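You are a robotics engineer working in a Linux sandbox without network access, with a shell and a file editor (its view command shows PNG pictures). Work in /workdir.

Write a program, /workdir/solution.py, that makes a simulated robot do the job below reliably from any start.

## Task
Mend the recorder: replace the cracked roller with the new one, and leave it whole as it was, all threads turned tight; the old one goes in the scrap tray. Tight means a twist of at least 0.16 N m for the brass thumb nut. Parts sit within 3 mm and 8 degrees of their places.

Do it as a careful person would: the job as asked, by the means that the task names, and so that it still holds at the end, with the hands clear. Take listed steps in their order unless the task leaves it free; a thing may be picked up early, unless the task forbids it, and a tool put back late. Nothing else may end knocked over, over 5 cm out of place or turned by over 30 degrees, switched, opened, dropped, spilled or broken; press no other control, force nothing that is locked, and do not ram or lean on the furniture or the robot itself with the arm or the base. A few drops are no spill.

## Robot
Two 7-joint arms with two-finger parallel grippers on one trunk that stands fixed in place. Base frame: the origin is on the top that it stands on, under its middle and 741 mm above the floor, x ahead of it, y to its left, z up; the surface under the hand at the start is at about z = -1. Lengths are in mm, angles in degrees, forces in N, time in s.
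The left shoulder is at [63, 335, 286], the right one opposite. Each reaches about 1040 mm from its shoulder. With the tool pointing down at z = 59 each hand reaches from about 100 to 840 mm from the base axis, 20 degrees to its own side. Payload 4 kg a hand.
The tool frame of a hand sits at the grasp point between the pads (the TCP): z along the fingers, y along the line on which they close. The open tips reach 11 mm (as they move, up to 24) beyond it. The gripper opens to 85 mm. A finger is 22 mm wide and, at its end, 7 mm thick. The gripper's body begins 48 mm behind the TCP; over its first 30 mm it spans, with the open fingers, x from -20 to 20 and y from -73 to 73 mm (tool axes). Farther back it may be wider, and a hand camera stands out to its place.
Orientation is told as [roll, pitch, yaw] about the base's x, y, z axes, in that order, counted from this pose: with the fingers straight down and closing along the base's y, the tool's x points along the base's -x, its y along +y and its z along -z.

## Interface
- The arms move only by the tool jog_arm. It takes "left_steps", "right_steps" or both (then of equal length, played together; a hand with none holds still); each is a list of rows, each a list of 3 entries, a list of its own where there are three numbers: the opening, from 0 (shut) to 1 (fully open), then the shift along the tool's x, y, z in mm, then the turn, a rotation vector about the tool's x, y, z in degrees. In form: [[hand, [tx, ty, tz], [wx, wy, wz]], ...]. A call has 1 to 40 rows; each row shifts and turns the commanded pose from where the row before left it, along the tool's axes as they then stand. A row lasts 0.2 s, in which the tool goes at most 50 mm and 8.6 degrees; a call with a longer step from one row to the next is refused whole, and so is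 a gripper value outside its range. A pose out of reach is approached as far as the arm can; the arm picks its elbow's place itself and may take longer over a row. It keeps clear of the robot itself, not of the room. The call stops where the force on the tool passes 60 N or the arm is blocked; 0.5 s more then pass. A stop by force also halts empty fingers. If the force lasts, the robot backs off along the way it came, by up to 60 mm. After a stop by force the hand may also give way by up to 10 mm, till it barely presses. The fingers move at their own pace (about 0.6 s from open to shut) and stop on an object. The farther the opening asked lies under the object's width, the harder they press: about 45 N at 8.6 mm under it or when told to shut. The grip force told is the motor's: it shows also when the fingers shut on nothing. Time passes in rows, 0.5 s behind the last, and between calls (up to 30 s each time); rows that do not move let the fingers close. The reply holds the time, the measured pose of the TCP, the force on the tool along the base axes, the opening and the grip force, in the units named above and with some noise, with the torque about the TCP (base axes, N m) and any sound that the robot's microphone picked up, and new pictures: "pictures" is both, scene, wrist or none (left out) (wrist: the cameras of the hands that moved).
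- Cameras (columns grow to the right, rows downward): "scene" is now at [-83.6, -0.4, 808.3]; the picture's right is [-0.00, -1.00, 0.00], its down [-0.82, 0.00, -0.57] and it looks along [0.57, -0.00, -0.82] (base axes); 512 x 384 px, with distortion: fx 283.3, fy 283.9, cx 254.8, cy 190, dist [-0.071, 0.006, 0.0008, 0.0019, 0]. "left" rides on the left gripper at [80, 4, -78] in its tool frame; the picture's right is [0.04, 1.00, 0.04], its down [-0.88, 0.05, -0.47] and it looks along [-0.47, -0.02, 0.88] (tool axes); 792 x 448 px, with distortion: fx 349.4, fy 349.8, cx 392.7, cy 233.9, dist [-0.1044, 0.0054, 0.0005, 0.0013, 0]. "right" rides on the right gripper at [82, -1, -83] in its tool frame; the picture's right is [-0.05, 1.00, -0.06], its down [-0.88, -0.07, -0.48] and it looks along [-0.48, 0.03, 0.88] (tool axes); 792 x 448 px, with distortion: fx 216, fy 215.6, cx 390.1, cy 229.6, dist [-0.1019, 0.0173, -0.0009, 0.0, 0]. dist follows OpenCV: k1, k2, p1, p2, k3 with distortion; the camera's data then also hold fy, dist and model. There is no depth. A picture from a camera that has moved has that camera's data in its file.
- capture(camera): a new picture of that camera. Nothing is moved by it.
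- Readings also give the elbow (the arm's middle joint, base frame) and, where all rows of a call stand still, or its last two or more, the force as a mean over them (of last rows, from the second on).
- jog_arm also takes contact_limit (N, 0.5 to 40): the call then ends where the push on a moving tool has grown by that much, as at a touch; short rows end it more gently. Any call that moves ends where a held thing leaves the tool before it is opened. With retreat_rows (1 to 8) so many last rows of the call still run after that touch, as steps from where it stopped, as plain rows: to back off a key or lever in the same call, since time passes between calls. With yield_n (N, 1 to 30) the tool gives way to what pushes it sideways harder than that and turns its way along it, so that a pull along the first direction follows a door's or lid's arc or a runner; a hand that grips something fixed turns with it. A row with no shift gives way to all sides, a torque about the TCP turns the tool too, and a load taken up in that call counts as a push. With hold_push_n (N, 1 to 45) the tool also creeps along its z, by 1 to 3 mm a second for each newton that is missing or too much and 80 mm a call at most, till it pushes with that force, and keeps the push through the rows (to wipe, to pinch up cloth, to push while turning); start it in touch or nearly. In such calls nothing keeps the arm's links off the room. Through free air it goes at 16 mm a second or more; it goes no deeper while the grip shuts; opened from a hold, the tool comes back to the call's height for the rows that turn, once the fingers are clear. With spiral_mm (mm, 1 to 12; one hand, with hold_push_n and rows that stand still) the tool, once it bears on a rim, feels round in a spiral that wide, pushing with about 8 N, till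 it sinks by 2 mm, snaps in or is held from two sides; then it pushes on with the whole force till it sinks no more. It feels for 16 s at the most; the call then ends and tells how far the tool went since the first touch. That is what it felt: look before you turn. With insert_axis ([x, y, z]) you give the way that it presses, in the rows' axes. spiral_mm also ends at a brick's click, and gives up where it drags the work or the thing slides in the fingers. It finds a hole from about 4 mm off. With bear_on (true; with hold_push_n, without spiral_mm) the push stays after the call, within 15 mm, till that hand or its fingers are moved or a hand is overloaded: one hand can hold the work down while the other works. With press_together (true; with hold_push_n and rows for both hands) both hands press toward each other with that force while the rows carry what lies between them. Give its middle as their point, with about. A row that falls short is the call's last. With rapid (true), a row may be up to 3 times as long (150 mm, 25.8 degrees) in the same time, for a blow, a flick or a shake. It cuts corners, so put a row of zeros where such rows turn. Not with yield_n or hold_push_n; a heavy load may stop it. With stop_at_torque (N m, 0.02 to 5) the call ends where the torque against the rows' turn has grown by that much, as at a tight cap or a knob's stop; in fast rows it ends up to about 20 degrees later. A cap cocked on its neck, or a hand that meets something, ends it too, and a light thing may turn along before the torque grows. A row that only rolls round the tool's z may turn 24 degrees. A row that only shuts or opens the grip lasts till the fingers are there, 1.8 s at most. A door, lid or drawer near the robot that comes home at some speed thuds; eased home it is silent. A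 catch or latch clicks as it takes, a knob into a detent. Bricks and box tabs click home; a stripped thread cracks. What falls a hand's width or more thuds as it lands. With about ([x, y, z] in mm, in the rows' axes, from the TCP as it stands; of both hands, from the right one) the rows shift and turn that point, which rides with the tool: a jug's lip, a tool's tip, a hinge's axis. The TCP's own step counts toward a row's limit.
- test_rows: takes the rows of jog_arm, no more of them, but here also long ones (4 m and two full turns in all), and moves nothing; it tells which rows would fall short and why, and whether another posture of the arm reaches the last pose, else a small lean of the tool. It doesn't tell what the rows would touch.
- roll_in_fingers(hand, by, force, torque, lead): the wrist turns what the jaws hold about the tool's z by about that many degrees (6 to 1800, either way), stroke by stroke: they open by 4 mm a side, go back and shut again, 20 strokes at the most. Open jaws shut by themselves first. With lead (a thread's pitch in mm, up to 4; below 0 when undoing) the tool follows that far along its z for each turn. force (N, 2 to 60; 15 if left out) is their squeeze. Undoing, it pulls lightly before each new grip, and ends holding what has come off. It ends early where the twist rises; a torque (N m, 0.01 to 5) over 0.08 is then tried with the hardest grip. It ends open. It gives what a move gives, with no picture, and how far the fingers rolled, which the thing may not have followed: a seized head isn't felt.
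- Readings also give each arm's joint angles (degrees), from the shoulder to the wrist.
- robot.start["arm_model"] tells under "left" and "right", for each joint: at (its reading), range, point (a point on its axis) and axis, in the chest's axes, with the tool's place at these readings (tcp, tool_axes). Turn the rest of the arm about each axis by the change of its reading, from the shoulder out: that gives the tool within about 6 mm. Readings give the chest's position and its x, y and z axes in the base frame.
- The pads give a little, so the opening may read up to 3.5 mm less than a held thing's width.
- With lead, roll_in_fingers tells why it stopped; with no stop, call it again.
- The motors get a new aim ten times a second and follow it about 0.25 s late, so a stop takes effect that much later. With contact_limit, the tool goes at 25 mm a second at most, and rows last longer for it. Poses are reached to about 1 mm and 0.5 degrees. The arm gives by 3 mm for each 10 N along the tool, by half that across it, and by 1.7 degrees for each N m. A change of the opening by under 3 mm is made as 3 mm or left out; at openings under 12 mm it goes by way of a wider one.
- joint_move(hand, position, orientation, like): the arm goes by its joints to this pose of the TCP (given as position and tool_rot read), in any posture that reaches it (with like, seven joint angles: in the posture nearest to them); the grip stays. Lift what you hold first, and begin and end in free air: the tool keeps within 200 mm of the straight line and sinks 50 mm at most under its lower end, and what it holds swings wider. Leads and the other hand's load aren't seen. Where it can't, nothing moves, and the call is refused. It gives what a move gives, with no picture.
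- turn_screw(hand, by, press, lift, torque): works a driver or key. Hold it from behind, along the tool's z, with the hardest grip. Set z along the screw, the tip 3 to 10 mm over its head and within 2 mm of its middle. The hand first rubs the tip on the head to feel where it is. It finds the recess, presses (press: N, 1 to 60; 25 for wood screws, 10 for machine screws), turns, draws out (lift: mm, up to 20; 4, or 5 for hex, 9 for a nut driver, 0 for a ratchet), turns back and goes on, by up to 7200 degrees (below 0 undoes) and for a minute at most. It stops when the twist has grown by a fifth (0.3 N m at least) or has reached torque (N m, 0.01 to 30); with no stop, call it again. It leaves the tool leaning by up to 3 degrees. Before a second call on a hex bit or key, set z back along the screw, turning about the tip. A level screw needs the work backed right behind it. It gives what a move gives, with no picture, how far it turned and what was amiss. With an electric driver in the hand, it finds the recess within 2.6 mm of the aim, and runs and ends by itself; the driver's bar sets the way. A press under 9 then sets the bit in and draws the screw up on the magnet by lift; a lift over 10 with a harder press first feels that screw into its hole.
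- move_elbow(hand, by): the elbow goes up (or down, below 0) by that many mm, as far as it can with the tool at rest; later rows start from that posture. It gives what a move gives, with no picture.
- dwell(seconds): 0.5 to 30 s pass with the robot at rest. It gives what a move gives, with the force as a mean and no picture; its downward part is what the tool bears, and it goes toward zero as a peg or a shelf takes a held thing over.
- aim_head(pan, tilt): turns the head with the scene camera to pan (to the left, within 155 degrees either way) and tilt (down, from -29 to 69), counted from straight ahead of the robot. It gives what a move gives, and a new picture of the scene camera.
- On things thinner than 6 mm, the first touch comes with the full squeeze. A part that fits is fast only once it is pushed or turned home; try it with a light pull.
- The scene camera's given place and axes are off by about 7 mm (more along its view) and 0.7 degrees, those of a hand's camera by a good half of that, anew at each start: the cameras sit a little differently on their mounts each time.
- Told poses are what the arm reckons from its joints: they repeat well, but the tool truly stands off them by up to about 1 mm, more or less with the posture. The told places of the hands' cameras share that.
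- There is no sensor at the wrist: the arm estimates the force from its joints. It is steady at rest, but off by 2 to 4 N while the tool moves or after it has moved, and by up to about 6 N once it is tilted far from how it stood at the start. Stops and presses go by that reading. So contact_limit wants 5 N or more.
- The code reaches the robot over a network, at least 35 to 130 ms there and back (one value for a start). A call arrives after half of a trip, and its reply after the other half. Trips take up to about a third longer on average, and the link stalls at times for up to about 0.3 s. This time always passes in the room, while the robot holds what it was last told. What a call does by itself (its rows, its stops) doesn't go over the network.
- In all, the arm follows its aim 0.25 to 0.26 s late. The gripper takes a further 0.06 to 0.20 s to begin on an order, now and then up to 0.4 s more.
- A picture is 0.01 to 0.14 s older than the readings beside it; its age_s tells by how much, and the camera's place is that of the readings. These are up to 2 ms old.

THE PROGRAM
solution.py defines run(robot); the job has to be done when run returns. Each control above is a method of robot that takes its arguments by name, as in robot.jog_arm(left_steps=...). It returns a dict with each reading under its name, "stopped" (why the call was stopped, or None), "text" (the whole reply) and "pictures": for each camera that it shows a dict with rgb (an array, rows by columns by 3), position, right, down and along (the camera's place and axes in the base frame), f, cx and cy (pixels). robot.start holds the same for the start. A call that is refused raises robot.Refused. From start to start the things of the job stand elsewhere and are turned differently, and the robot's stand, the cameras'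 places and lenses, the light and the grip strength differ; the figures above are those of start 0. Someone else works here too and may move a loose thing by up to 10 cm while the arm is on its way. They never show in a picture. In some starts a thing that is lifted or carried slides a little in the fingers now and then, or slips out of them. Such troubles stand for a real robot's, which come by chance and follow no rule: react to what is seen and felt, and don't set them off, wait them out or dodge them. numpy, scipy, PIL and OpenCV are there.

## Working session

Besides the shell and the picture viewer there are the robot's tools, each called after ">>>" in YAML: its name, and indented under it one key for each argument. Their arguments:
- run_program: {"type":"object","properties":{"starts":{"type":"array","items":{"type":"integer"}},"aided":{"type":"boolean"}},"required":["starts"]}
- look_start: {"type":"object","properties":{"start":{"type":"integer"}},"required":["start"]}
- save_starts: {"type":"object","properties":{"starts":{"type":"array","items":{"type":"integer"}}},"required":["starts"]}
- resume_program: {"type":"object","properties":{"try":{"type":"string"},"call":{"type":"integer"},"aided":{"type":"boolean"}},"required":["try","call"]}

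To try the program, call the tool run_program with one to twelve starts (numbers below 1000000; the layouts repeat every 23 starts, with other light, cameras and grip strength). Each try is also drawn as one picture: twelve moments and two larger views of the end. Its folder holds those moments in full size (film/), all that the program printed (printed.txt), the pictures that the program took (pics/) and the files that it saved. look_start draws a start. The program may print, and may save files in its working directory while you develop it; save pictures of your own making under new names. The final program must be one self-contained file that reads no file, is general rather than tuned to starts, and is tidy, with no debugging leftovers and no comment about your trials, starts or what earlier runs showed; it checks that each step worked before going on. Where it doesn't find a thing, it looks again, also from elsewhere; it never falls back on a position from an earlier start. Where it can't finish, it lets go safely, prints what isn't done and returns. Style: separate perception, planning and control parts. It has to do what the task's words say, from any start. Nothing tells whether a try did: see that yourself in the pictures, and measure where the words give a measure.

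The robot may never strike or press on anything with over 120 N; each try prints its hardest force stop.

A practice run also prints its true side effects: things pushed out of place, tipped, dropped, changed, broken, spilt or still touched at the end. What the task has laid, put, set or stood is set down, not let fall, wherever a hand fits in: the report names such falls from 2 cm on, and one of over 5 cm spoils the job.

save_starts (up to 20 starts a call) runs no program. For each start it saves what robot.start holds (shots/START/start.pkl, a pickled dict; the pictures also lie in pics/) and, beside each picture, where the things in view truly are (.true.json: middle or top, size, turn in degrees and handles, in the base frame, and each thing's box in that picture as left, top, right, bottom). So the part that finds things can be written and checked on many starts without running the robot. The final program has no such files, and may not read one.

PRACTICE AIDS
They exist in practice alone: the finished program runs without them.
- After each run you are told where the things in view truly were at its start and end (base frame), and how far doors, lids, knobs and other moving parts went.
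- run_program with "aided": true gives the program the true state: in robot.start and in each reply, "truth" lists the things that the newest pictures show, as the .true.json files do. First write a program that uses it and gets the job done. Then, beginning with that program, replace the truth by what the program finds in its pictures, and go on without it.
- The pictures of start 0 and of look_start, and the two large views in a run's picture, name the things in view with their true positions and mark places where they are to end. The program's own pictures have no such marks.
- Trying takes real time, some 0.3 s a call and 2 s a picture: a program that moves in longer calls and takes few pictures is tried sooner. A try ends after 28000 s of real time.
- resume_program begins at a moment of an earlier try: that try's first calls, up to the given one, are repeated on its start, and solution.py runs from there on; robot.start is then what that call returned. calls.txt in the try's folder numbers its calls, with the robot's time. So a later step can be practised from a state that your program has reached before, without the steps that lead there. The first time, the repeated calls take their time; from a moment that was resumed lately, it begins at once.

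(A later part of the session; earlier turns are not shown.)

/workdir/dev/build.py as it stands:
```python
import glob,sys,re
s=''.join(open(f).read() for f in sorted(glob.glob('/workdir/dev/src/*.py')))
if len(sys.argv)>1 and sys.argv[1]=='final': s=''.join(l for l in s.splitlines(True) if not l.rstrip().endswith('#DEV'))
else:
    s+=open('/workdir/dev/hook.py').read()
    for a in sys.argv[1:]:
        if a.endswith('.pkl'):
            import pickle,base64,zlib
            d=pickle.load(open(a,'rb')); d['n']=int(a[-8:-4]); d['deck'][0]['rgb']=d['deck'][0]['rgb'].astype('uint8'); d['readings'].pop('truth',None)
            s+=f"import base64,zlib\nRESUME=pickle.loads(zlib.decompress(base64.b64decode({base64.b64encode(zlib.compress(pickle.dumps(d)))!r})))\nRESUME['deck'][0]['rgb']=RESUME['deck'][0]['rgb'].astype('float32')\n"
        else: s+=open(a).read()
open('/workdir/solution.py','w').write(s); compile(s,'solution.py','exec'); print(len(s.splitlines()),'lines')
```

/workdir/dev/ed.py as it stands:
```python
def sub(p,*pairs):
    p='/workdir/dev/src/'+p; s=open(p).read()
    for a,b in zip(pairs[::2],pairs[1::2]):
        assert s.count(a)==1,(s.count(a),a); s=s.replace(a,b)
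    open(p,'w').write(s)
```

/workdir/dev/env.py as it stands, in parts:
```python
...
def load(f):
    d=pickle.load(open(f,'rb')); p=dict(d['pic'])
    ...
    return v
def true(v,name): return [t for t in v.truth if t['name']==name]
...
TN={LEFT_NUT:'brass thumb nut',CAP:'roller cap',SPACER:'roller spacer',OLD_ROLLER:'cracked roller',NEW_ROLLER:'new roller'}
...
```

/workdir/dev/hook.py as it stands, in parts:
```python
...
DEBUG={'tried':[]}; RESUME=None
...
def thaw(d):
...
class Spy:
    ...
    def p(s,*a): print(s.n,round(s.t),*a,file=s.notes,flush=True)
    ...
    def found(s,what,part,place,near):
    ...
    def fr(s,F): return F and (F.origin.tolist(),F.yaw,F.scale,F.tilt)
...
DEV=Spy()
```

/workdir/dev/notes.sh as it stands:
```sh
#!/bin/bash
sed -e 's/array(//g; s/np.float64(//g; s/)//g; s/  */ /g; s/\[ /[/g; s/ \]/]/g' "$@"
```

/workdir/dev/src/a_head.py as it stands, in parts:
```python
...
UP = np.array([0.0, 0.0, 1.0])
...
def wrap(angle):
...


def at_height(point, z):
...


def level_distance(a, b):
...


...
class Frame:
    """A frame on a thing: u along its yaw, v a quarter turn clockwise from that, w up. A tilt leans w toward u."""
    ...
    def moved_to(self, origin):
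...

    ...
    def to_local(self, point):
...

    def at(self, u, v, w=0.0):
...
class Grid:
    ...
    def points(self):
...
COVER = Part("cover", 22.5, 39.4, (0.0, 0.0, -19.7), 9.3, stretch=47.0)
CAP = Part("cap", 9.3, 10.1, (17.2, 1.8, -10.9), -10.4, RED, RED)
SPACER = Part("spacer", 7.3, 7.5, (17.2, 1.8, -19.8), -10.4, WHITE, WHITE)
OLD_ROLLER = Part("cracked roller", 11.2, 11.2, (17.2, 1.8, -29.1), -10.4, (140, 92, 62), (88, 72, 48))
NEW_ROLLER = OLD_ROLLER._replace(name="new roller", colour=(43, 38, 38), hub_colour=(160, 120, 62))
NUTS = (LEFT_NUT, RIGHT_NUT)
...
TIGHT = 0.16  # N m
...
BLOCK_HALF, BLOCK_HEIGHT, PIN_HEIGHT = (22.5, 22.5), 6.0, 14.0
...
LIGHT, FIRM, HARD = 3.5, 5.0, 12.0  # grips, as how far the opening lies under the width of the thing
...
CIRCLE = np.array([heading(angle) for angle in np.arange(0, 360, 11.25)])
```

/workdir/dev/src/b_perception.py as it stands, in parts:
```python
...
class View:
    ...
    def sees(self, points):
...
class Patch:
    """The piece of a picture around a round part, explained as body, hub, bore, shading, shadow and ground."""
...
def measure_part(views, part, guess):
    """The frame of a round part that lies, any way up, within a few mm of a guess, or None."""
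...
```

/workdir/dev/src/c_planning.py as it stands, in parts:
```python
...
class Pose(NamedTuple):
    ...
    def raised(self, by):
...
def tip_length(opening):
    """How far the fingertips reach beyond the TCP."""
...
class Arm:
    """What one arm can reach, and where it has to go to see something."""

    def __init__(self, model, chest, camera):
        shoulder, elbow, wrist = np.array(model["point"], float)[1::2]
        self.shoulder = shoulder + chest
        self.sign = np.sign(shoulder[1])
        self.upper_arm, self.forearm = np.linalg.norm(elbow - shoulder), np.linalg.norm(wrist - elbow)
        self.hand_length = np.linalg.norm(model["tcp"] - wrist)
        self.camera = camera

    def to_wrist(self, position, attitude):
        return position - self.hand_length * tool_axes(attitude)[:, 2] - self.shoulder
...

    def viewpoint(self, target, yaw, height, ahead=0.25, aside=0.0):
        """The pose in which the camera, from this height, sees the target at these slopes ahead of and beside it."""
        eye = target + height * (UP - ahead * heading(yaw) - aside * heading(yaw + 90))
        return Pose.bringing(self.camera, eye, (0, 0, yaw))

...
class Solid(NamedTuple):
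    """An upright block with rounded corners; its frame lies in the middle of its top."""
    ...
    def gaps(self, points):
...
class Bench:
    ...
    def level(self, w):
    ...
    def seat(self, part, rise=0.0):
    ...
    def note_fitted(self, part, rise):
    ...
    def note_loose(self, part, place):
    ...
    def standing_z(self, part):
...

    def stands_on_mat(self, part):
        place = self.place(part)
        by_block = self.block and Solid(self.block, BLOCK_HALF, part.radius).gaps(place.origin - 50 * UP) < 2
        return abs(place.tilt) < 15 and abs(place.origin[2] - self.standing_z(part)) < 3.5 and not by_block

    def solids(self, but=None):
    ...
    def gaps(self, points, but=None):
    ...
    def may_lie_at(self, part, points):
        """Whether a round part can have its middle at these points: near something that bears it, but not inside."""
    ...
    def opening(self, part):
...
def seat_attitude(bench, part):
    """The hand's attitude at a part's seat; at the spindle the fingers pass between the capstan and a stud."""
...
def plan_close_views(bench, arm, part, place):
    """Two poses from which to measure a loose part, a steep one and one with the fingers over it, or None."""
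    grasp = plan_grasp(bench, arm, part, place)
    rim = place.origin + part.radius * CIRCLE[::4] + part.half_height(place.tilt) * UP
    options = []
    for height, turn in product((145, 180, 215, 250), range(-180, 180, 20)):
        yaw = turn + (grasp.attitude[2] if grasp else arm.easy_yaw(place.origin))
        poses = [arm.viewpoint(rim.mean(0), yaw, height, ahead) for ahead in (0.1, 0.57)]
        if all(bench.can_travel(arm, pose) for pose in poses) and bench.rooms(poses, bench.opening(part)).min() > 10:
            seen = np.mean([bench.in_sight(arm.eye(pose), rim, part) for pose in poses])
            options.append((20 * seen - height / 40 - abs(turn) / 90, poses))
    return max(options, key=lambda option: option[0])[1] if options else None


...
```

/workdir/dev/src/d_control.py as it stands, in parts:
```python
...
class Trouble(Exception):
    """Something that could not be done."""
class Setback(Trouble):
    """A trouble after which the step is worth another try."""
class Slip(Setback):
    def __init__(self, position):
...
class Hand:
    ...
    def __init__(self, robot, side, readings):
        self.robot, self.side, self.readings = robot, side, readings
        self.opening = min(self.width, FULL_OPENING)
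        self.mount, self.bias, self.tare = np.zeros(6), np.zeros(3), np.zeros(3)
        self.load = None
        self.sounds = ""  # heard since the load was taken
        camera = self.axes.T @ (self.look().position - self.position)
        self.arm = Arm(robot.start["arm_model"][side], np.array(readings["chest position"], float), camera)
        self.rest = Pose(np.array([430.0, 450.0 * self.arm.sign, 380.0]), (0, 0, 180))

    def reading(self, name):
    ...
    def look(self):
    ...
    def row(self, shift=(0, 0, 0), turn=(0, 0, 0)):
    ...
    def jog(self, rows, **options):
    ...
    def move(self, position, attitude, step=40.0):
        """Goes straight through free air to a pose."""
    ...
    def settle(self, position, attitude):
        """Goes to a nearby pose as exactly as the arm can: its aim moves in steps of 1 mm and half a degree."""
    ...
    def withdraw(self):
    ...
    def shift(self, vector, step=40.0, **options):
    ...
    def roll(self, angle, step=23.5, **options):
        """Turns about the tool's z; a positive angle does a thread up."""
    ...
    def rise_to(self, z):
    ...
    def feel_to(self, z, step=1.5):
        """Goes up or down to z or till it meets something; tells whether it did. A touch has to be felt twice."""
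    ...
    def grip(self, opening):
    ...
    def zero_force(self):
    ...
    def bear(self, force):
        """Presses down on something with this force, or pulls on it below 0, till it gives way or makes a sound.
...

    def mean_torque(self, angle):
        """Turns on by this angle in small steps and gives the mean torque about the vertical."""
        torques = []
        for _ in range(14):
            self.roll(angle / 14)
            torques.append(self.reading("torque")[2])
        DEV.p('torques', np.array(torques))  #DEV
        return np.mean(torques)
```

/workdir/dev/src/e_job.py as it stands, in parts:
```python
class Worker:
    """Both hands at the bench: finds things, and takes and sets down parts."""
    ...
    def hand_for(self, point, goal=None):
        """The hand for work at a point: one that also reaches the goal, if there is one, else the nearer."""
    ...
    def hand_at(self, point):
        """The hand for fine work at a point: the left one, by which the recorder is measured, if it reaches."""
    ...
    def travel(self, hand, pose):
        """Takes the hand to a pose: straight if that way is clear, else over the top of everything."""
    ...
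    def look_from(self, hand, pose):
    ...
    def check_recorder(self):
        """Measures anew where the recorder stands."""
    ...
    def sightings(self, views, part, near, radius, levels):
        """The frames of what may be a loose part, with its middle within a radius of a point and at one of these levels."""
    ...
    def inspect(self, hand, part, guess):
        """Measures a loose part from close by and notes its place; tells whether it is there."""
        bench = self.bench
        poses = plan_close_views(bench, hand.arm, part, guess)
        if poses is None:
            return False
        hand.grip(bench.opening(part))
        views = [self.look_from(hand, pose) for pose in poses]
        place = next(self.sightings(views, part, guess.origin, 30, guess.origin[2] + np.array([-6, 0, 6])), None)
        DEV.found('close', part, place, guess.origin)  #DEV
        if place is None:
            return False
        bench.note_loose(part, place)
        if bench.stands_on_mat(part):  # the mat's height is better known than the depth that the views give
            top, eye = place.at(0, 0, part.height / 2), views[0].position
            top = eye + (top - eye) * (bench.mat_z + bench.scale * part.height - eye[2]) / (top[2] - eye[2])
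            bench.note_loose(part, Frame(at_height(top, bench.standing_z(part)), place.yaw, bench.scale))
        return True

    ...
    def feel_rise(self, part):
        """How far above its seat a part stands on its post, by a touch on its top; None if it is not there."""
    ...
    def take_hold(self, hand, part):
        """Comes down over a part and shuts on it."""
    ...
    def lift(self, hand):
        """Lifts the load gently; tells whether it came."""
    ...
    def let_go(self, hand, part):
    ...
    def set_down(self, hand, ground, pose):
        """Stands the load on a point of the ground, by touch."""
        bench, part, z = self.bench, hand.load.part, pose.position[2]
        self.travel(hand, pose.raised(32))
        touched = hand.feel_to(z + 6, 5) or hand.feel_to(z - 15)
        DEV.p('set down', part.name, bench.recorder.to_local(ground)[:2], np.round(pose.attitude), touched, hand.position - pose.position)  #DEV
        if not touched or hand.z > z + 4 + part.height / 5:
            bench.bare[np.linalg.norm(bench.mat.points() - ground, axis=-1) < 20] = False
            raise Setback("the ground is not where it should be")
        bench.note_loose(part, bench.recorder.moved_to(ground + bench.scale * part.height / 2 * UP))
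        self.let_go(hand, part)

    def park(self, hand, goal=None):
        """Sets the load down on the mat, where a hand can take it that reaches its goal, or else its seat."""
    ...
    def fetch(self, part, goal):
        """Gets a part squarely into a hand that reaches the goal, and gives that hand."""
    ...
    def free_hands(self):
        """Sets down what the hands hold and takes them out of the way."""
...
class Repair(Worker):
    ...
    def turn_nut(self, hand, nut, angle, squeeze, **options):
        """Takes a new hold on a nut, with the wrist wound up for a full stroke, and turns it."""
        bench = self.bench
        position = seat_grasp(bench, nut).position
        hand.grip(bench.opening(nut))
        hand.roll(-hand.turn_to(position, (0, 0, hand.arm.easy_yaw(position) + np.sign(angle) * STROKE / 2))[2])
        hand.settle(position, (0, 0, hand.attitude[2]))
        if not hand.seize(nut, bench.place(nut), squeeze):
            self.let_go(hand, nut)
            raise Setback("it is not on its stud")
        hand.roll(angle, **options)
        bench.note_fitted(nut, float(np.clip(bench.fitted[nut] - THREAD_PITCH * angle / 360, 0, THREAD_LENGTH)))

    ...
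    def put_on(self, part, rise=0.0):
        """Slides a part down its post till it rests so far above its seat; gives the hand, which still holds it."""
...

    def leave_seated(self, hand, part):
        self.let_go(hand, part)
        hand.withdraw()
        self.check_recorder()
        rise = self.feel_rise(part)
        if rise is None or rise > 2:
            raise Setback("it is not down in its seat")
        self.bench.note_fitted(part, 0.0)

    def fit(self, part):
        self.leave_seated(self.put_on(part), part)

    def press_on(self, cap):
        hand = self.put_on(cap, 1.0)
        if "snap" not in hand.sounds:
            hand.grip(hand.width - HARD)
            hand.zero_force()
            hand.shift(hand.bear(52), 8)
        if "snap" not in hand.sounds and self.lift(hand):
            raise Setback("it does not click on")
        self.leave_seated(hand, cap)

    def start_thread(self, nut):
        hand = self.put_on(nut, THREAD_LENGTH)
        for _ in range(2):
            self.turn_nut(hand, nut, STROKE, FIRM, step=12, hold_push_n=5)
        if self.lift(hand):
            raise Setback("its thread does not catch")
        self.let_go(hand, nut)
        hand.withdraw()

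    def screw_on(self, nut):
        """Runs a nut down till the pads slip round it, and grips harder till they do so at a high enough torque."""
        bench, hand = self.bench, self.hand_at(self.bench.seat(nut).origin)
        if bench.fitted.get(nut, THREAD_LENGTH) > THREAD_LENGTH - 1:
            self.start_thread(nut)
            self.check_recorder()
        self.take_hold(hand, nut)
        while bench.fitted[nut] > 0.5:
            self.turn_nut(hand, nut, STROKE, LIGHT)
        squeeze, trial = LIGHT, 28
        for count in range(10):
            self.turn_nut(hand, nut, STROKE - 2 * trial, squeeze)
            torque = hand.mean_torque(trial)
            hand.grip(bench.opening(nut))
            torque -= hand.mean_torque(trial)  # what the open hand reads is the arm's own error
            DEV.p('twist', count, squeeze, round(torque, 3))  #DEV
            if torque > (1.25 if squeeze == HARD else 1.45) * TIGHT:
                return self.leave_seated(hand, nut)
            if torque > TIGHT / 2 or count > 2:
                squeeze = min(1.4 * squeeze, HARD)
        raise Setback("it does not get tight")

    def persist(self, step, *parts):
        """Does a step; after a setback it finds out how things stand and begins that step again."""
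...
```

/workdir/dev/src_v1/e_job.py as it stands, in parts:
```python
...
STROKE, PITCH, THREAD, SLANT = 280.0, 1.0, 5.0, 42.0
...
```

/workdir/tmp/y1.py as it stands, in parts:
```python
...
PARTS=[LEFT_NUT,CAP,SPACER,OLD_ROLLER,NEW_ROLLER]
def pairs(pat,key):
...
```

```bash
cd /workdir && python - <<'E'
exec(open('dev/ed.py').read())
sub('c_planning.py',
'''    def __init__(self, model, chest, camera):
''','''    def __init__(self, model, chest, camera, least_slope):
''',
'''        self.camera = camera
''','''        self.camera = camera
        self.least_slope = least_slope  # of what the camera sees ahead of itself, with the fingers straight down
''',
'''    def viewpoint(self, target, yaw, height, ahead=0.25, aside=0.0):
        """The pose in which the camera, from this height, sees the target at these slopes ahead of and beside it."""
''','''    def viewpoint(self, target, yaw, height, ahead=0.25, aside=0.0, radius=50.0):
        """The pose in which the camera, from this height, sees the target at these slopes ahead of and beside it."""
        ahead = max(ahead, self.least_slope + radius / height)
''',
'''    def stands_on_mat(self, part):
        place = self.place(part)
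        by_block = self.block and Solid(self.block, BLOCK_HALF, part.radius).gaps(place.origin - 50 * UP) < 2
        return abs(place.tilt) < 15 and abs(place.origin[2] - self.standing_z(part)) < 3.5 and not by_block
''','''    def mat_around(self, point, radius):
        return np.linalg.norm((self.mat.points() - point)[..., :2], axis=-1) < radius

    def stands_on_mat(self, part):
        """Whether a part is at the height of one that stands on the mat; with more doubt where it could lean on something."""
        place = self.place(part)
        ground = self.bare[self.mat_around(place.origin, part.radius)]
        slack = 3.5 if ground.size and ground.all() else 1.3
        return abs(place.tilt) < 65 and -3.5 < place.origin[2] - self.standing_z(part) < slack
''',
'''    """Two poses from which to measure a loose part, a steep one and one with the fingers over it, or None."""
''','''    """Pairs of poses from which to measure a loose part: the best pair, and the best one from another side."""
''',
'''        poses = [arm.viewpoint(rim.mean(0), yaw, height, ahead) for ahead in (0.1, 0.57)]
''','''        poses = [arm.viewpoint(rim.mean(0), yaw, height, ahead, radius=max(part.stretch, part.radius + 12))
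                 for ahead in (0.1, 0.57 + part.stretch / 400)]
''',
'''            options.append((20 * seen - height / 40 - abs(turn) / 90, poses))
    return max(options, key=lambda option: option[0])[1] if options else None
''','''            options.append((height / 40 + abs(turn) / 90 - 20 * seen, turn, poses))
    options.sort(key=lambda option: option[0])
    others = [option for option in options if abs(wrap(option[1] - options[0][1])) > 70]
    return [poses for *_, poses in options[:1] + others[:1]]
''')
sub('d_control.py',
'''        camera = self.axes.T @ (self.look().position - self.position)
        self.arm = Arm(robot.start["arm_model"][side], np.array(readings["chest position"], float), camera)
''','''        view, slopes = self.look(), np.arange(-0.3, 0.5, 0.01)
        seen = view.sees(view.position + 100 * (self.axes[:, 2] - np.outer(slopes, self.axes[:, 0])))
        self.arm = Arm(robot.start["arm_model"][side], np.array(readings["chest position"], float),
                       self.axes.T @ (view.position - self.position), slopes[seen.argmax()])
''',
'''    def mean_torque(self, angle):
        """Turns on by this angle in small steps and gives the mean torque about the vertical."""
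        torques = []
        for _ in range(14):
            self.roll(angle / 14)
            torques.append(self.reading("torque")[2])
        DEV.p('torques', np.array(torques))  #DEV
        return np.mean(torques)
''','''    def torques(self, count):
        """Turns on in so many steps of two degrees and gives the torque about the vertical after each."""
        torques = []
        for _ in range(count):
            self.roll(2)
            torques.append(self.reading("torque")[2])
        DEV.p('torques', np.array(torques))  #DEV
        return np.array(torques)
''')
sub('e_job.py',
'''        poses = plan_close_views(bench, hand.arm, part, guess)
        if poses is None:
            return False
        hand.grip(bench.opening(part))
        views = [self.look_from(hand, pose) for pose in poses]
        place = next(self.sightings(views, part, guess.origin, 30, guess.origin[2] + np.array([-6, 0, 6])), None)
        DEV.found('close', part, place, guess.origin)  #DEV
        if place is None:
            return False
''','''        for poses in plan_close_views(bench, hand.arm, part, guess):
            hand.grip(bench.opening(part))
            views = [self.look_from(hand, pose) for pose in poses]
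            place = next(self.sightings(views, part, guess.origin, 30, guess.origin[2] + np.array([-6, 0, 6])), None)
            DEV.found('close', part, place, guess.origin)  #DEV
            if place:
                break
        else:
            return False
''',
'''            bench.bare[np.linalg.norm(bench.mat.points() - ground, axis=-1) < 20] = False
''','''            bench.bare[bench.mat_around(ground, 20)] = False
''',
'''    def leave_seated(self, hand, part):
        self.let_go(hand, part)
        hand.withdraw()
        self.check_recorder()
        rise = self.feel_rise(part)
        if rise is None or rise > 2:
            raise Setback("it is not down in its seat")
        self.bench.note_fitted(part, 0.0)

    def fit(self, part):
        self.leave_seated(self.put_on(part), part)

    def press_on(self, cap):
        hand = self.put_on(cap, 1.0)
        if "snap" not in hand.sounds:
            hand.grip(hand.width - HARD)
            hand.zero_force()
            hand.shift(hand.bear(52), 8)
        if "snap" not in hand.sounds and self.lift(hand):
            raise Setback("it does not click on")
        self.leave_seated(hand, cap)
''','''    def leave(self, hand, part):
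        self.let_go(hand, part)
        hand.withdraw()

    def check_seated(self, part):
        self.check_recorder()
        rise = self.feel_rise(part)
        if rise is None or rise > 2:
            raise Setback("it is not down in its seat")
        self.bench.note_fitted(part, 0.0)

    def fit(self, part):
        self.leave(self.put_on(part), part)
        if part is COVER:  # the small parts sit too snugly in the fingers for their touch-down to mislead
            self.check_seated(part)

    def press_on(self, cap):
        """Sets the cap on the spindle, presses it home with the shut fingers and tries it with a light pull."""
        bench, hand = self.bench, self.put_on(cap, 1.0)
        self.let_go(hand, cap)
        if "snap" not in hand.sounds:
            top = bench.place(cap).at(0, 0, cap.height / 2)
            hand, press = self.hand_for(top), Pose(top + tip_length(0) * UP, (0, 0, bench.recorder.yaw + 90))
            self.travel(hand, press.raised(12))
            hand.grip(0)
            hand.settle(*press.raised(8))
            hand.zero_force()
            if hand.feel_to(press.position[2] - 9):
                hand.shift(hand.bear(52), 8)
        self.take_hold(hand, cap)
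        if self.lift(hand):
            raise Setback("it does not click on")
        self.leave(hand, cap)
        self.check_seated(cap)
''',
'''        self.let_go(hand, nut)
        hand.withdraw()

    def screw_on''','''        self.leave(hand, nut)

    def screw_on''',
'''        squeeze, trial = LIGHT, 28
        for count in range(10):
            self.turn_nut(hand, nut, STROKE - 2 * trial, squeeze)
            torque = hand.mean_torque(trial)
            hand.grip(bench.opening(nut))
            torque -= hand.mean_torque(trial)  # what the open hand reads is the arm's own error
            DEV.p('twist', count, squeeze, round(torque, 3))  #DEV
            if torque > (1.25 if squeeze == HARD else 1.45) * TIGHT:
                return self.leave_seated(hand, nut)
            if torque > TIGHT / 2 or count > 2:
''','''        squeeze = LIGHT
        for count in range(10):
            self.turn_nut(hand, nut, STROKE - 80, squeeze)
            torque = np.convolve(hand.torques(28), np.ones(8) / 8, "valid").max()
            hand.grip(bench.opening(nut))
            torque -= hand.torques(12).mean()  # what the open hand reads is the arm's own error
            DEV.p('twist', count, squeeze, round(torque, 3))  #DEV
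            if torque > (1.3 if squeeze == HARD else 2) * TIGHT:
                self.leave(hand, nut)
                return self.check_seated(nut)
            if torque > 0.7 * TIGHT or count > 2:
''')
E
grep -n "def take_hold" -A10 dev/src/e_job.py
```

```text
229:    def take_hold(self, hand, part):
230-        """Comes down over a part and shuts on it."""
231-        bench = self.bench
232-        grasp = seat_grasp(bench, part) if part in bench.fitted else plan_grasp(bench, hand.arm, part, bench.loose[part])
233-        if grasp is None:
234-            raise Setback("the fingers cannot get at it")
235-        hand.grip(bench.opening(part))
236-        above = grasp.raised(part.half_height(bench.place(part).tilt) + 10)
237-        self.travel(hand, above.raised(12))
238-        hand.settle(*above)
239-        blocked = hand.feel_to(grasp.position[2], 3) and hand.z > grasp.position[2] + 2.5
```

```bash
cd /workdir && python - <<'E'
exec(open('dev/ed.py').read())
s=open('dev/src/e_job.py').read()
a=s.index('    def press_on(self, cap):'); b=s.index('    def start_thread')
s=s[:a]+'''    def press_home(self, cap):
        """Presses on the cap with the shut fingers; tells whether it clicked."""
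        top = self.bench.place(cap).at(0, 0, cap.height / 2)
        hand, press = self.hand_for(top), Pose(top + tip_length(0) * UP, (0, 0, self.bench.recorder.yaw + 90))
        self.travel(hand, press.raised(15))
        hand.grip(0)
        hand.settle(*press.raised(10))
        hand.zero_force()
        hand.sounds = ""
        if hand.feel_to(press.position[2] - 9) and "snap" not in hand.sounds:
            hand.shift(hand.bear(52), 8)
        hand.shift(15 * UP, 8)
        return "snap" in hand.sounds

    def press_on(self, cap):
        clicked = False
        if self.bench.fitted.get(cap, np.inf) > 3:
            self.let_go(hand := self.put_on(cap, 1.0), cap)
            clicked = "snap" in hand.sounds
        if not (clicked or self.press_home(cap)):
            self.take_hold(hand := self.hand_at(self.bench.seat(cap).origin), cap)
            if self.lift(hand):
                raise Setback("it does not click on")
        self.free_hands()
        self.check_seated(cap)

'''+s[b:]
open('dev/src/e_job.py','w').write(s)
E
cat > dev/exp_drop2.py <<'E'
def EDIT(rep,steps):
    rng=np.random.default_rng(int(abs(rep.left.position).sum()*10)+SEED); lost=set(); out=open('drops.txt','w')
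    def say(*a): print(*a,end=' ',file=out,flush=True)
    inspect0=rep.inspect; where={}
    def inspect(hand,part,guess):
        old=rep.bench.loose.get(part); ok=inspect0(hand,part,guess)
        if ok:
            pl=rep.bench.loose[part]; t=DEV.true(part,pl.origin)
            if not t or np.linalg.norm(t['centre']-pl.origin)>12:
                say('FALSEPOS',DEV.n); old and rep.bench.note_loose(part,old); return False
            say(f't{pl.tilt:.0f}/{t["tilt"]}')
        return ok
    def cycle(part):
        b=rep.bench
        if part in lost: return
        say('\n',DEV.n,part.name); state={'drop':True}
        def step(part):
            start=b.place(part).origin; seat=b.seat(part).origin
            h=rep.fetch(part,seat)
            if state['drop']:
                state['drop']=False; h.rise_to(b.safe_z); k=rng.uniform(0.1,0.95); goal=at_height(seat,b.safe_z); p0=h.position
                if rng.random()<.5: h.move(goal,seat_attitude(b,part)); goal,p0,k=p0,goal,1-k
                d=(goal-p0)*k; n=int(np.linalg.norm(d)/30)+1; rows=[h.row(h.axes.T@d/n) for _ in range(n)]
                h.load=None; h.opening=h.width+5
                for r in rows[-2:]: r[0]=h.opening/85
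                h.jog(rows); pos=h.position; h.grip(85); h.shift(60*UP); h.look(); t=DEV.true(part,at_height(pos,b.mat_z))
                say('@',t and b.recorder.to_local(t['centre']).round().astype(int),t and t['tilt'],'d',t and round(level_distance(t['centre'],pos))); where[part]=t
                raise Slip(pos)
            h.look(); t=DEV.true(part,h.position); say('HELD',(h.axes.T@(np.array(t['centre'])-h.position)-h.load.offset).round(1),t['tilt']); rep.park(h)
        try: rep.persist(step,part)
        except Trouble as e:
            say('LOST',DEV.n,str(e)[-24:]); lost.add(part); rep.free_hands()
            if where.get(part): b.note_loose(part,b.recorder.moved_to(where[part]['centre']))
    def on():
        rep.inspect=inspect; sb=DEV.setback
        def setback(e):
            sb(e)
            if not isinstance(e,Slip): say(f'SB{DEV.n}:',str(e)[-22:])
        DEV.setback=setback; s0=rep.search
        rep.search=lambda part,points: s0(part,points[:3])
    def rounds(*parts):
        def drops():
            for p in parts: cycle(p)
        return (drops,)
    def need(*parts):
        def check():
            if any(p in lost and rep.bench.place(p).origin[2]>rep.bench.level(-45) for p in parts): raise Trouble('experiment over')
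        return (check,)
    return [*steps[:4],(on,),rounds(*NUTS,*NUTS),need(*NUTS),*steps[4:7],(rep.take_off,OLD_ROLLER),rounds(*(SPACER,CAP,OLD_ROLLER,NEW_ROLLER)*3,COVER,COVER),steps[-1]]
SEED=1
E
python dev/build.py dev/exp_drop2.py; python - <<'E'
exec(open('/workdir/dev/env.py').read())
for f in ('runs/035_start0/v0590_left.pkl','runs/035_start7/v0372_left.pkl',sorted(glob.glob('runs/031_start25/v*left.pkl'))[3],sorted(glob.glob('runs/031_start46/v*left.pkl'))[3]):
    v=load(f); A=v.tool; s=np.arange(-.3,.5,.01); print(v.focal,s[v.sees(v.position+100*(A[:,2]-np.outer(s,A[:,0]))).argmax()])
E
```

```text
1709 lines
[349.4 349.8] -0.10999999999999982
[232.4 232.2] -0.3
[251.3 252.2] -0.3
[409.1 410.6] -0.04999999999999977
```

>>> run_program:
  starts: [46,16]
  aided: true

```text
start 46: the program ran to its end; ended at 785 s after 429 calls; force stops 0; side effects: none; picture: runs/037_start46/film.png
truly, at the start (base frame, mm): new roller middle [497.0, -197.0, 16.0], turned -45.0 degrees; head cover middle [579.0, -16.0, 100.0], turned 97.0 degrees; brass thumb nut middle [586.0, -69.0, 126.0], turned 97.0 degrees; brass thumb nut middle [573.0, 36.0, 126.0], turned 97.0 degrees; reel scrap top [482.0, -296.0, 14.0], turned 156.0 degrees; scrap tray middle [482.0, -296.0, 21.0], turned 156.0 degrees; recorder leaflet middle [209.0, -10.0, 124.0], turned 92.0 degrees; tour t-shirt middle [274.0, -465.0, 34.0], its own corners (two of the hem, then the upper outer ends) [[255.0, -403.0, 0.0], [298.0, -457.0, 0.0], [254.0, -569.0, 0.0], [233.0, -486.0, 0.0]], the middle of its top edge [251.0, -479.0, 75.0], 17% lying open; reel tape recorder middle [522.0, -24.0, 70.0], turned 97.0 degrees; recorder project board middle [535.0, 1.0, 11.0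], turned 85.0 degrees
truly, at the end (base frame, mm): new roller middle [497.0, -197.0, 16.0], turned -45.0 degrees; head cover middle [579.0, -16.0, 100.0], turned 97.0 degrees; brass thumb nut middle [662.0, 196.0, 21.0], turned -171.0 degrees; brass thumb nut middle [501.0, 176.0, 16.0], turned 5.0 degrees; reel scrap top [482.0, -296.0, 14.0], turned 156.0 degrees; orange patch plug middle [426.0, 451.0, 6.0], turned -14.0 degrees; red patch plug middle [465.0, 448.0, 6.0], turned -176.0 degrees; orange patch plug middle [391.0, 454.0, 6.0], turned -172.0 degrees; tour t-shirt middle [274.0, -465.0, 34.0], its own corners (two of the hem, then the upper outer ends) [[255.0, -403.0, 0.0], [298.0, -457.0, 0.0], [254.0, -569.0, 0.0], [233.0, -486.0, 0.0]], the middle of its top edge [251.0, -479.0, 75.0], 17% lying open; red patch plug middle [501.0, 445.0, 6.0], turned -37.0 degrees; orange patch lead middle [418.0, 563.0, 2.0]; red patch lead middle [493.0, 556.0, 2.0]; scrap tray middle [482.0, -296.0, 21.0], turned 156.0 degrees
Could not check: experiment over. Not done: check, take off the cover, pull off the cap, take off the spacer, take off the cracked roller, drops, free hands.

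start 16: the program ran to its end; ended at 1378 s after 705 calls; force stops 0; side effects: none; picture: runs/037_start16/film.png
truly, at the start (base frame, mm): new roller middle [563.0, -330.0, 17.0], turned 103.0 degrees; head cover middle [540.0, -42.0, 104.0], turned 87.0 degrees; brass thumb nut middle [537.0, -98.0, 131.0], turned 87.0 degrees; brass thumb nut middle [542.0, 13.0, 131.0], turned 87.0 degrees; reel scrap top [443.0, -301.0, 12.0], turned 41.0 degrees; reel tape recorder middle [478.0, -39.0, 71.0], turned 87.0 degrees; scrap tray middle [443.0, -301.0, 19.0], turned 41.0 degrees; recorder project board middle [514.0, -53.0, 9.0], turned 93.0 degrees; tour t-shirt middle [318.0, -549.0, 31.0], its own corners (two of the hem, then the upper outer ends) [[291.0, -490.0, -2.0], [340.0, -538.0, -2.0], [312.0, -655.0, -2.0], [280.0, -575.0, -3.0]], the middle of its top edge [297.0, -565.0, 73.0], 17% lying open; recorder leaflet middle [182.0, 35.0, 122.0], turned 90.0 degrees
truly, at the end (base frame, mm): new roller middle [563.0, -330.0, 17.0], turned 103.0 degrees; head cover middle [540.0, -43.0, 104.0], turned 87.0 degrees; brass thumb nut middle [478.0, 221.0, 15.0], turned -28.0 degrees; brass thumb nut middle [534.0, 56.0, 96.0], turned 76.0 degrees; reel scrap top [443.0, -301.0, 12.0], turned 41.0 degrees; red patch plug middle [418.0, 392.0, 8.0], turned -2.0 degrees; tour t-shirt middle [318.0, -549.0, 31.0], its own corners (two of the hem, then the upper outer ends) [[291.0, -490.0, -2.0], [340.0, -538.0, -2.0], [312.0, -655.0, -2.0], [280.0, -575.0, -3.0]], the middle of its top edge [297.0, -565.0, 73.0], 17% lying open; red patch lead middle [435.0, 469.0, 0.0]; red patch plug middle [412.0, 361.0, 3.0], turned 153.0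 degrees; scrap tray middle [443.0, -301.0, 19.0], turned 41.0 degrees; orange patch lead middle [325.0, 459.0, -1.0]; orange patch plug middle [352.0, 353.0, 3.0], turned -143.0 degrees; orange patch plug middle [299.0, 348.0, 3.0], turned -165.0 degrees
Could not check: experiment over. Not done: check, take off the cover, pull off the cap, take off the spacer, take off the cracked roller, drops, free hands.
```

```bash
cd /workdir; cat runs/037*/drops.txt | cut -c1-400; echo; dev/notes.sh runs/037_start46/notes.txt | sed -n '/drops/,$p' | cut -c1-220 | head -14
```

```text
 278 left nut t0/0 @ [100 -20 -33] 0 d 34 FALSEPOS 350 t0/0 t0/0 t0/0 HELD [-0.4  0.1 -0.3] 0 
 457 right nut SB473: it is not where it was LOST 581 ut is nowhere to be seen 
 583 left nut t0/0 @ [ 93 -11 -27] 123 d 52 LOST 700 ut is nowhere to be seen 
 218 left nut t0/0 @ [134 -28 -33] 0 d 39 t0/0 t0/0 t0/0 HELD [ 0.5 -1.4  0.2] 0 
 299 right nut t0/0 @ [ 202  -52 -104] 0 d 93 FALSEPOS 349 LOST 375 ut is nowhere to be seen 
 377 left nut SB391: it is not where it was LOST 424 ut is nowhere to be seen 

218 429 == 7 drops
226 440 close left nut ([201., -53., -103.], 0 ('true', [-0.66, -1.67, 0.73], 0 1
234 449 picked left nut l w 22.1 [-0.48 0. 21.27] 0 ([-0.74, -0.96, 0.04], 0
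240 457 SETBACK Slip('it slipped out of the fingers' persist>step
249 470 search left nut None ('true', [134., -28., -33.], 0 1
249 470 lead left nut ([133., -29., -34.], 0 ('true', [-1.02, -0.22, -0.49], 0 2
254 478 close left nut ([133., -30., -33.], 0 ('true', [-1.1 , -0.59, 0.12], 0 1
259 483 close left nut ([133., -30., -35.], 0 ('true', [-1.36, -0.57, -1.33], 0 1
267 493 picked left nut l w 22.4 [-0.05 0. 22.63] 0 ([1.65, -1.02, -1.33], 0
274 506 set down left nut [200.92 -53.25] [0. 0. 130.] True [0.01 0.13 -1.29]
281 513 close left nut ([200., -53., -104.], 0 ('true', [-0.57, -1. , -0.01], 0 1
289 522 picked left nut l w 22.4 [-0.67 -0. 20.06] 0 ([-0.29, -0.83, 0.03], 0
297 534 set down left nut [200.92 -53.25] [0. 0. 130.] True [0.61 0.8 0.07]
308 548 close right nut ([200., -101., -104.], 0 ('true', [-0.42, -0.38, -0.14], 0 1
```

```bash
cd /workdir && dev/notes.sh runs/037_start16/notes.txt | grep "set down\|SETB" | cut -c1-120; dev/notes.sh runs/037_start16/notes.txt | awk '$1>=457 && $1<=490 || $1>=610 && $1<=640' | cut -c1-220 | head -24;  dev/notes.sh runs/037_start46/notes.txt | awk '$1>=385' | cut -c1-220 | head -14
```

```text
145 274 set down left nut [199.95 -56.75] [0. 0. 249.] True [0. -0.24 -0.84]
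213 432 SETBACK Slip('it slipped out of the fingers' persist>unscrew>park>set_down>travel>rise_to>shift>jog>note
274 560 set down right nut [245.93 -72.37] [0. 0. 150.] True [0.07 0.27 -0.34]
307 611 SETBACK Slip('it slipped out of the fingers' persist>step
426 825 set down left nut [200.62 -53.12] [0. 0. 249.] True [0.37 -0.2 -0.49]
455 874 set down left nut [200.62 -53.12] [0. 0. 249.] True [-0.65 0.38 -0.06]
473 902 SETBACK Setback('it is not where it was' persist>step>fetch>pick_up
611 1181 SETBACK Slip('it slipped out of the fingers' persist>step
468 892 close right nut None ('true', [246., -72., -103.], 0 7
468 892 1.86 [477.78 220.41 15.25] 0 [0.85 0.2 -0.02 0.19 0.35 1. -1.39 1.] [0.22 0.19 0.05 0.11 0.11 1. -1.21 0.88]
473 902 close right nut None ('true', [246., -72., -103.], 0 6
473 902 1.46 [477.8 220.4 15.37] 0 [0.87 0.25 0.03 0.1 0.36 1. -1.5 1.] [0.23 0.24 0.12 0.16 0.13 1. -1.81 0.87]
473 902 SETBACK Setback('it is not where it was' persist>step>fetch>pick_up
485 923 search right nut None ('true', [246., -72., -103.], 0 6
611 1181 SETBACK Slip('it slipped out of the fingers' persist>step
622 1198 search left nut None ('true', [93., -11., -27.], 123 1
622 1198 lead left nut ([91., -10., -29.], 68 ('true', [0.91, -2.54, -2.46], 123 1
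627 1208 close left nut None ('true', [93., -11., -27.], 123 6
627 1208 1.17 [534.43 55.31 88.78] 28 [0.15 0.17 -0.14 0.56 0.26 1. -0.2 0.88] [0.55 0.39 -0.17 1.13 0.32 1. -0.03 0.78]
632 1218 close left nut None ('true', [93., -11., -27.], 123 6
632 1218 1.42 [534.76 54.05 93.79] 64 [-0.05 0.24 0.09 0.16 0.19 1. -0.32 0.43] [0.14 0.2 0.24 0.36 0.23 1. -0.27 0.29]
632 1218 lead left nut ([91., -10., -29.], 68 ('true', [0.9 , -2.53, -2.43], 123 7
637 1230 close left nut None ('true', [93., -11., -27.], 123 6
637 1230 1.04 [534.43 55.32 88.] 24 [0.11 0.2 -0.16 0.5 0.27 1. -0.13 0.91] [0.42 0.37 -0.1 1.03 0.29 0.94 -0.06 0.82]
386 697 close left nut None ('true', [202., -52., -104.], 0 6
386 697 1.99 [500.48 174.9 16.04] 0 [0.51 0.09 -0.02 0.03 0.08 1. -1.85 1.] [-0.37 0.07 0. 0.15 0.14 1. -1.33 0.88]
391 707 close left nut None ('true', [202., -52., -104.], 0 7
391 707 1.98 [500.62 175. 15.68] 0 [0.6 0.03 -0.03 0.06 0.1 1. -1.82 1.] [-0.23 0.1 0.02 0.1 0.12 1. -1.38 0.89]
391 707 SETBACK Setback('it is not where it was' persist>step>fetch>pick_up
401 725 search left nut None ('true', [202., -52., -104.], 0 7
408 744 felt left nut False -8.3 ([-70.17, 141.76, -109.47], 0
414 750 search left nut None ('true', [202., -52., -104.], 0 8
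419 762 search left nut None ('true', [202., -52., -104.], 0 8
424 773 search left nut None ('true', [202., -52., -104.], 0 8
426 784 == 8 check
426 784 FAILED ['mend', 'persist', 'check']
```

```bash
cd /workdir && cat > tmp/y3.py <<'E'
# positives: every true loose part near the middle of a pair, fitted from near the truth; negatives from close pairs
exec(open('/workdir/tmp/y1.py').read().split("def work")[0])
def work(j):
    fs,kind=j; vs=[load(f) for f in fs]; w=Worker.__new__(Worker); w.bench=b=thaw(vs[0].d['state']); out=[]
    c=np.mean([v.position+v.axes[2]*(b.mat_z-v.position[2])/v.axes[2,2] for v in vs],0) if kind=='search' else vs[0].position
    rng=np.random.default_rng(0); any_=False
    for part in PARTS:
        for t in true(vs[1],TN[part]):
            T=np.array(t['centre']); L=b.recorder.to_local(T)
            if level_distance(T,c)>(150 if kind=='search' else 45) or min(level_distance(L,p.seat) for p in (*NUTS,CAP))<4: continue
            if not all(v.sees(T+20*CIRCLE).all() for v in vs): continue
            any_=True
            if t['tilt']<10 and abs(L[2]+104)<4 and rng.random()<0 : continue
            pl=measure_part(vs,part,Frame(T+rng.uniform(-2,2,3),scale=b.scale))
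            out.append(dict(fs=fs,part=part.name,kind=kind,place=DEV.fr(DEBUG['place']),f=DEBUG['parts'],ok=True,acc=bool(pl),poss=True,local=L,tilt=t['tilt'],T=T))
    if kind=='close' and not any_:
        for part in PARTS:
            g=vs[1].position+145*(vs[1].tool[:,2]-.57*vs[1].tool[:,0])-6*UP
            list(w.sightings(vs,part,g,30,g[2]+np.array([-6,0,6])))
            out+=[dict(fs=fs,part=part.name,kind=kind,i=i,score=x[0],place=DEV.fr(x[2]),f=x[3],ok=False,acc=x[4],poss=bool(b.may_lie_at(part,x[2].origin)),local=b.recorder.to_local(x[2].origin)) for i,x in enumerate(DEBUG['tried'])]
    return out
if __name__=='__main__':
    J=[(p,k) for pat in sys.argv[2:] for k,key in (('search','view_twice>survey'),('close','inspect>')) for p in pairs(pat,key)]; print(len(J),flush=True)
    with Pool(2) as p: R=sum(p.map(work,J,1),[])
    pickle.dump(R,open(f'tmp/feat_{sys.argv[1]}.pkl','wb')); print(len(R))
E
export OMP_NUM_THREADS=1 OPENBLAS_NUM_THREADS=1; time timeout 570 python tmp/y3.py b 'runs/03[457]_start*'
```

```text
345
1058
real	5m57.504s
user	11m30.171s
sys	0m1.651s
```

```bash
cd /workdir && cat >> dev/exp_drop2.py <<'E'
_sp=Patch.shows_part
def _oracle(self,place):
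    _sp(self,place); t=DEV.true(self.part,place.origin)
    return bool(t and np.linalg.norm(t['centre']-place.origin)<9)
Patch.shows_part=_oracle
E
sed -i 's/rep.bench.level(-45)/rep.bench.level(-15)/; s/rounds(\*NUTS,\*NUTS)/rounds(*NUTS)/; s/rounds(\*(SPACER,CAP,OLD_ROLLER,NEW_ROLLER)\*3,COVER,COVER)/rounds(*(SPACER,CAP,OLD_ROLLER,NEW_ROLLER)*3,*NUTS,COVER,COVER)/' dev/exp_drop2.py; python dev/build.py dev/exp_drop2.py
```

```text
1714 lines
```

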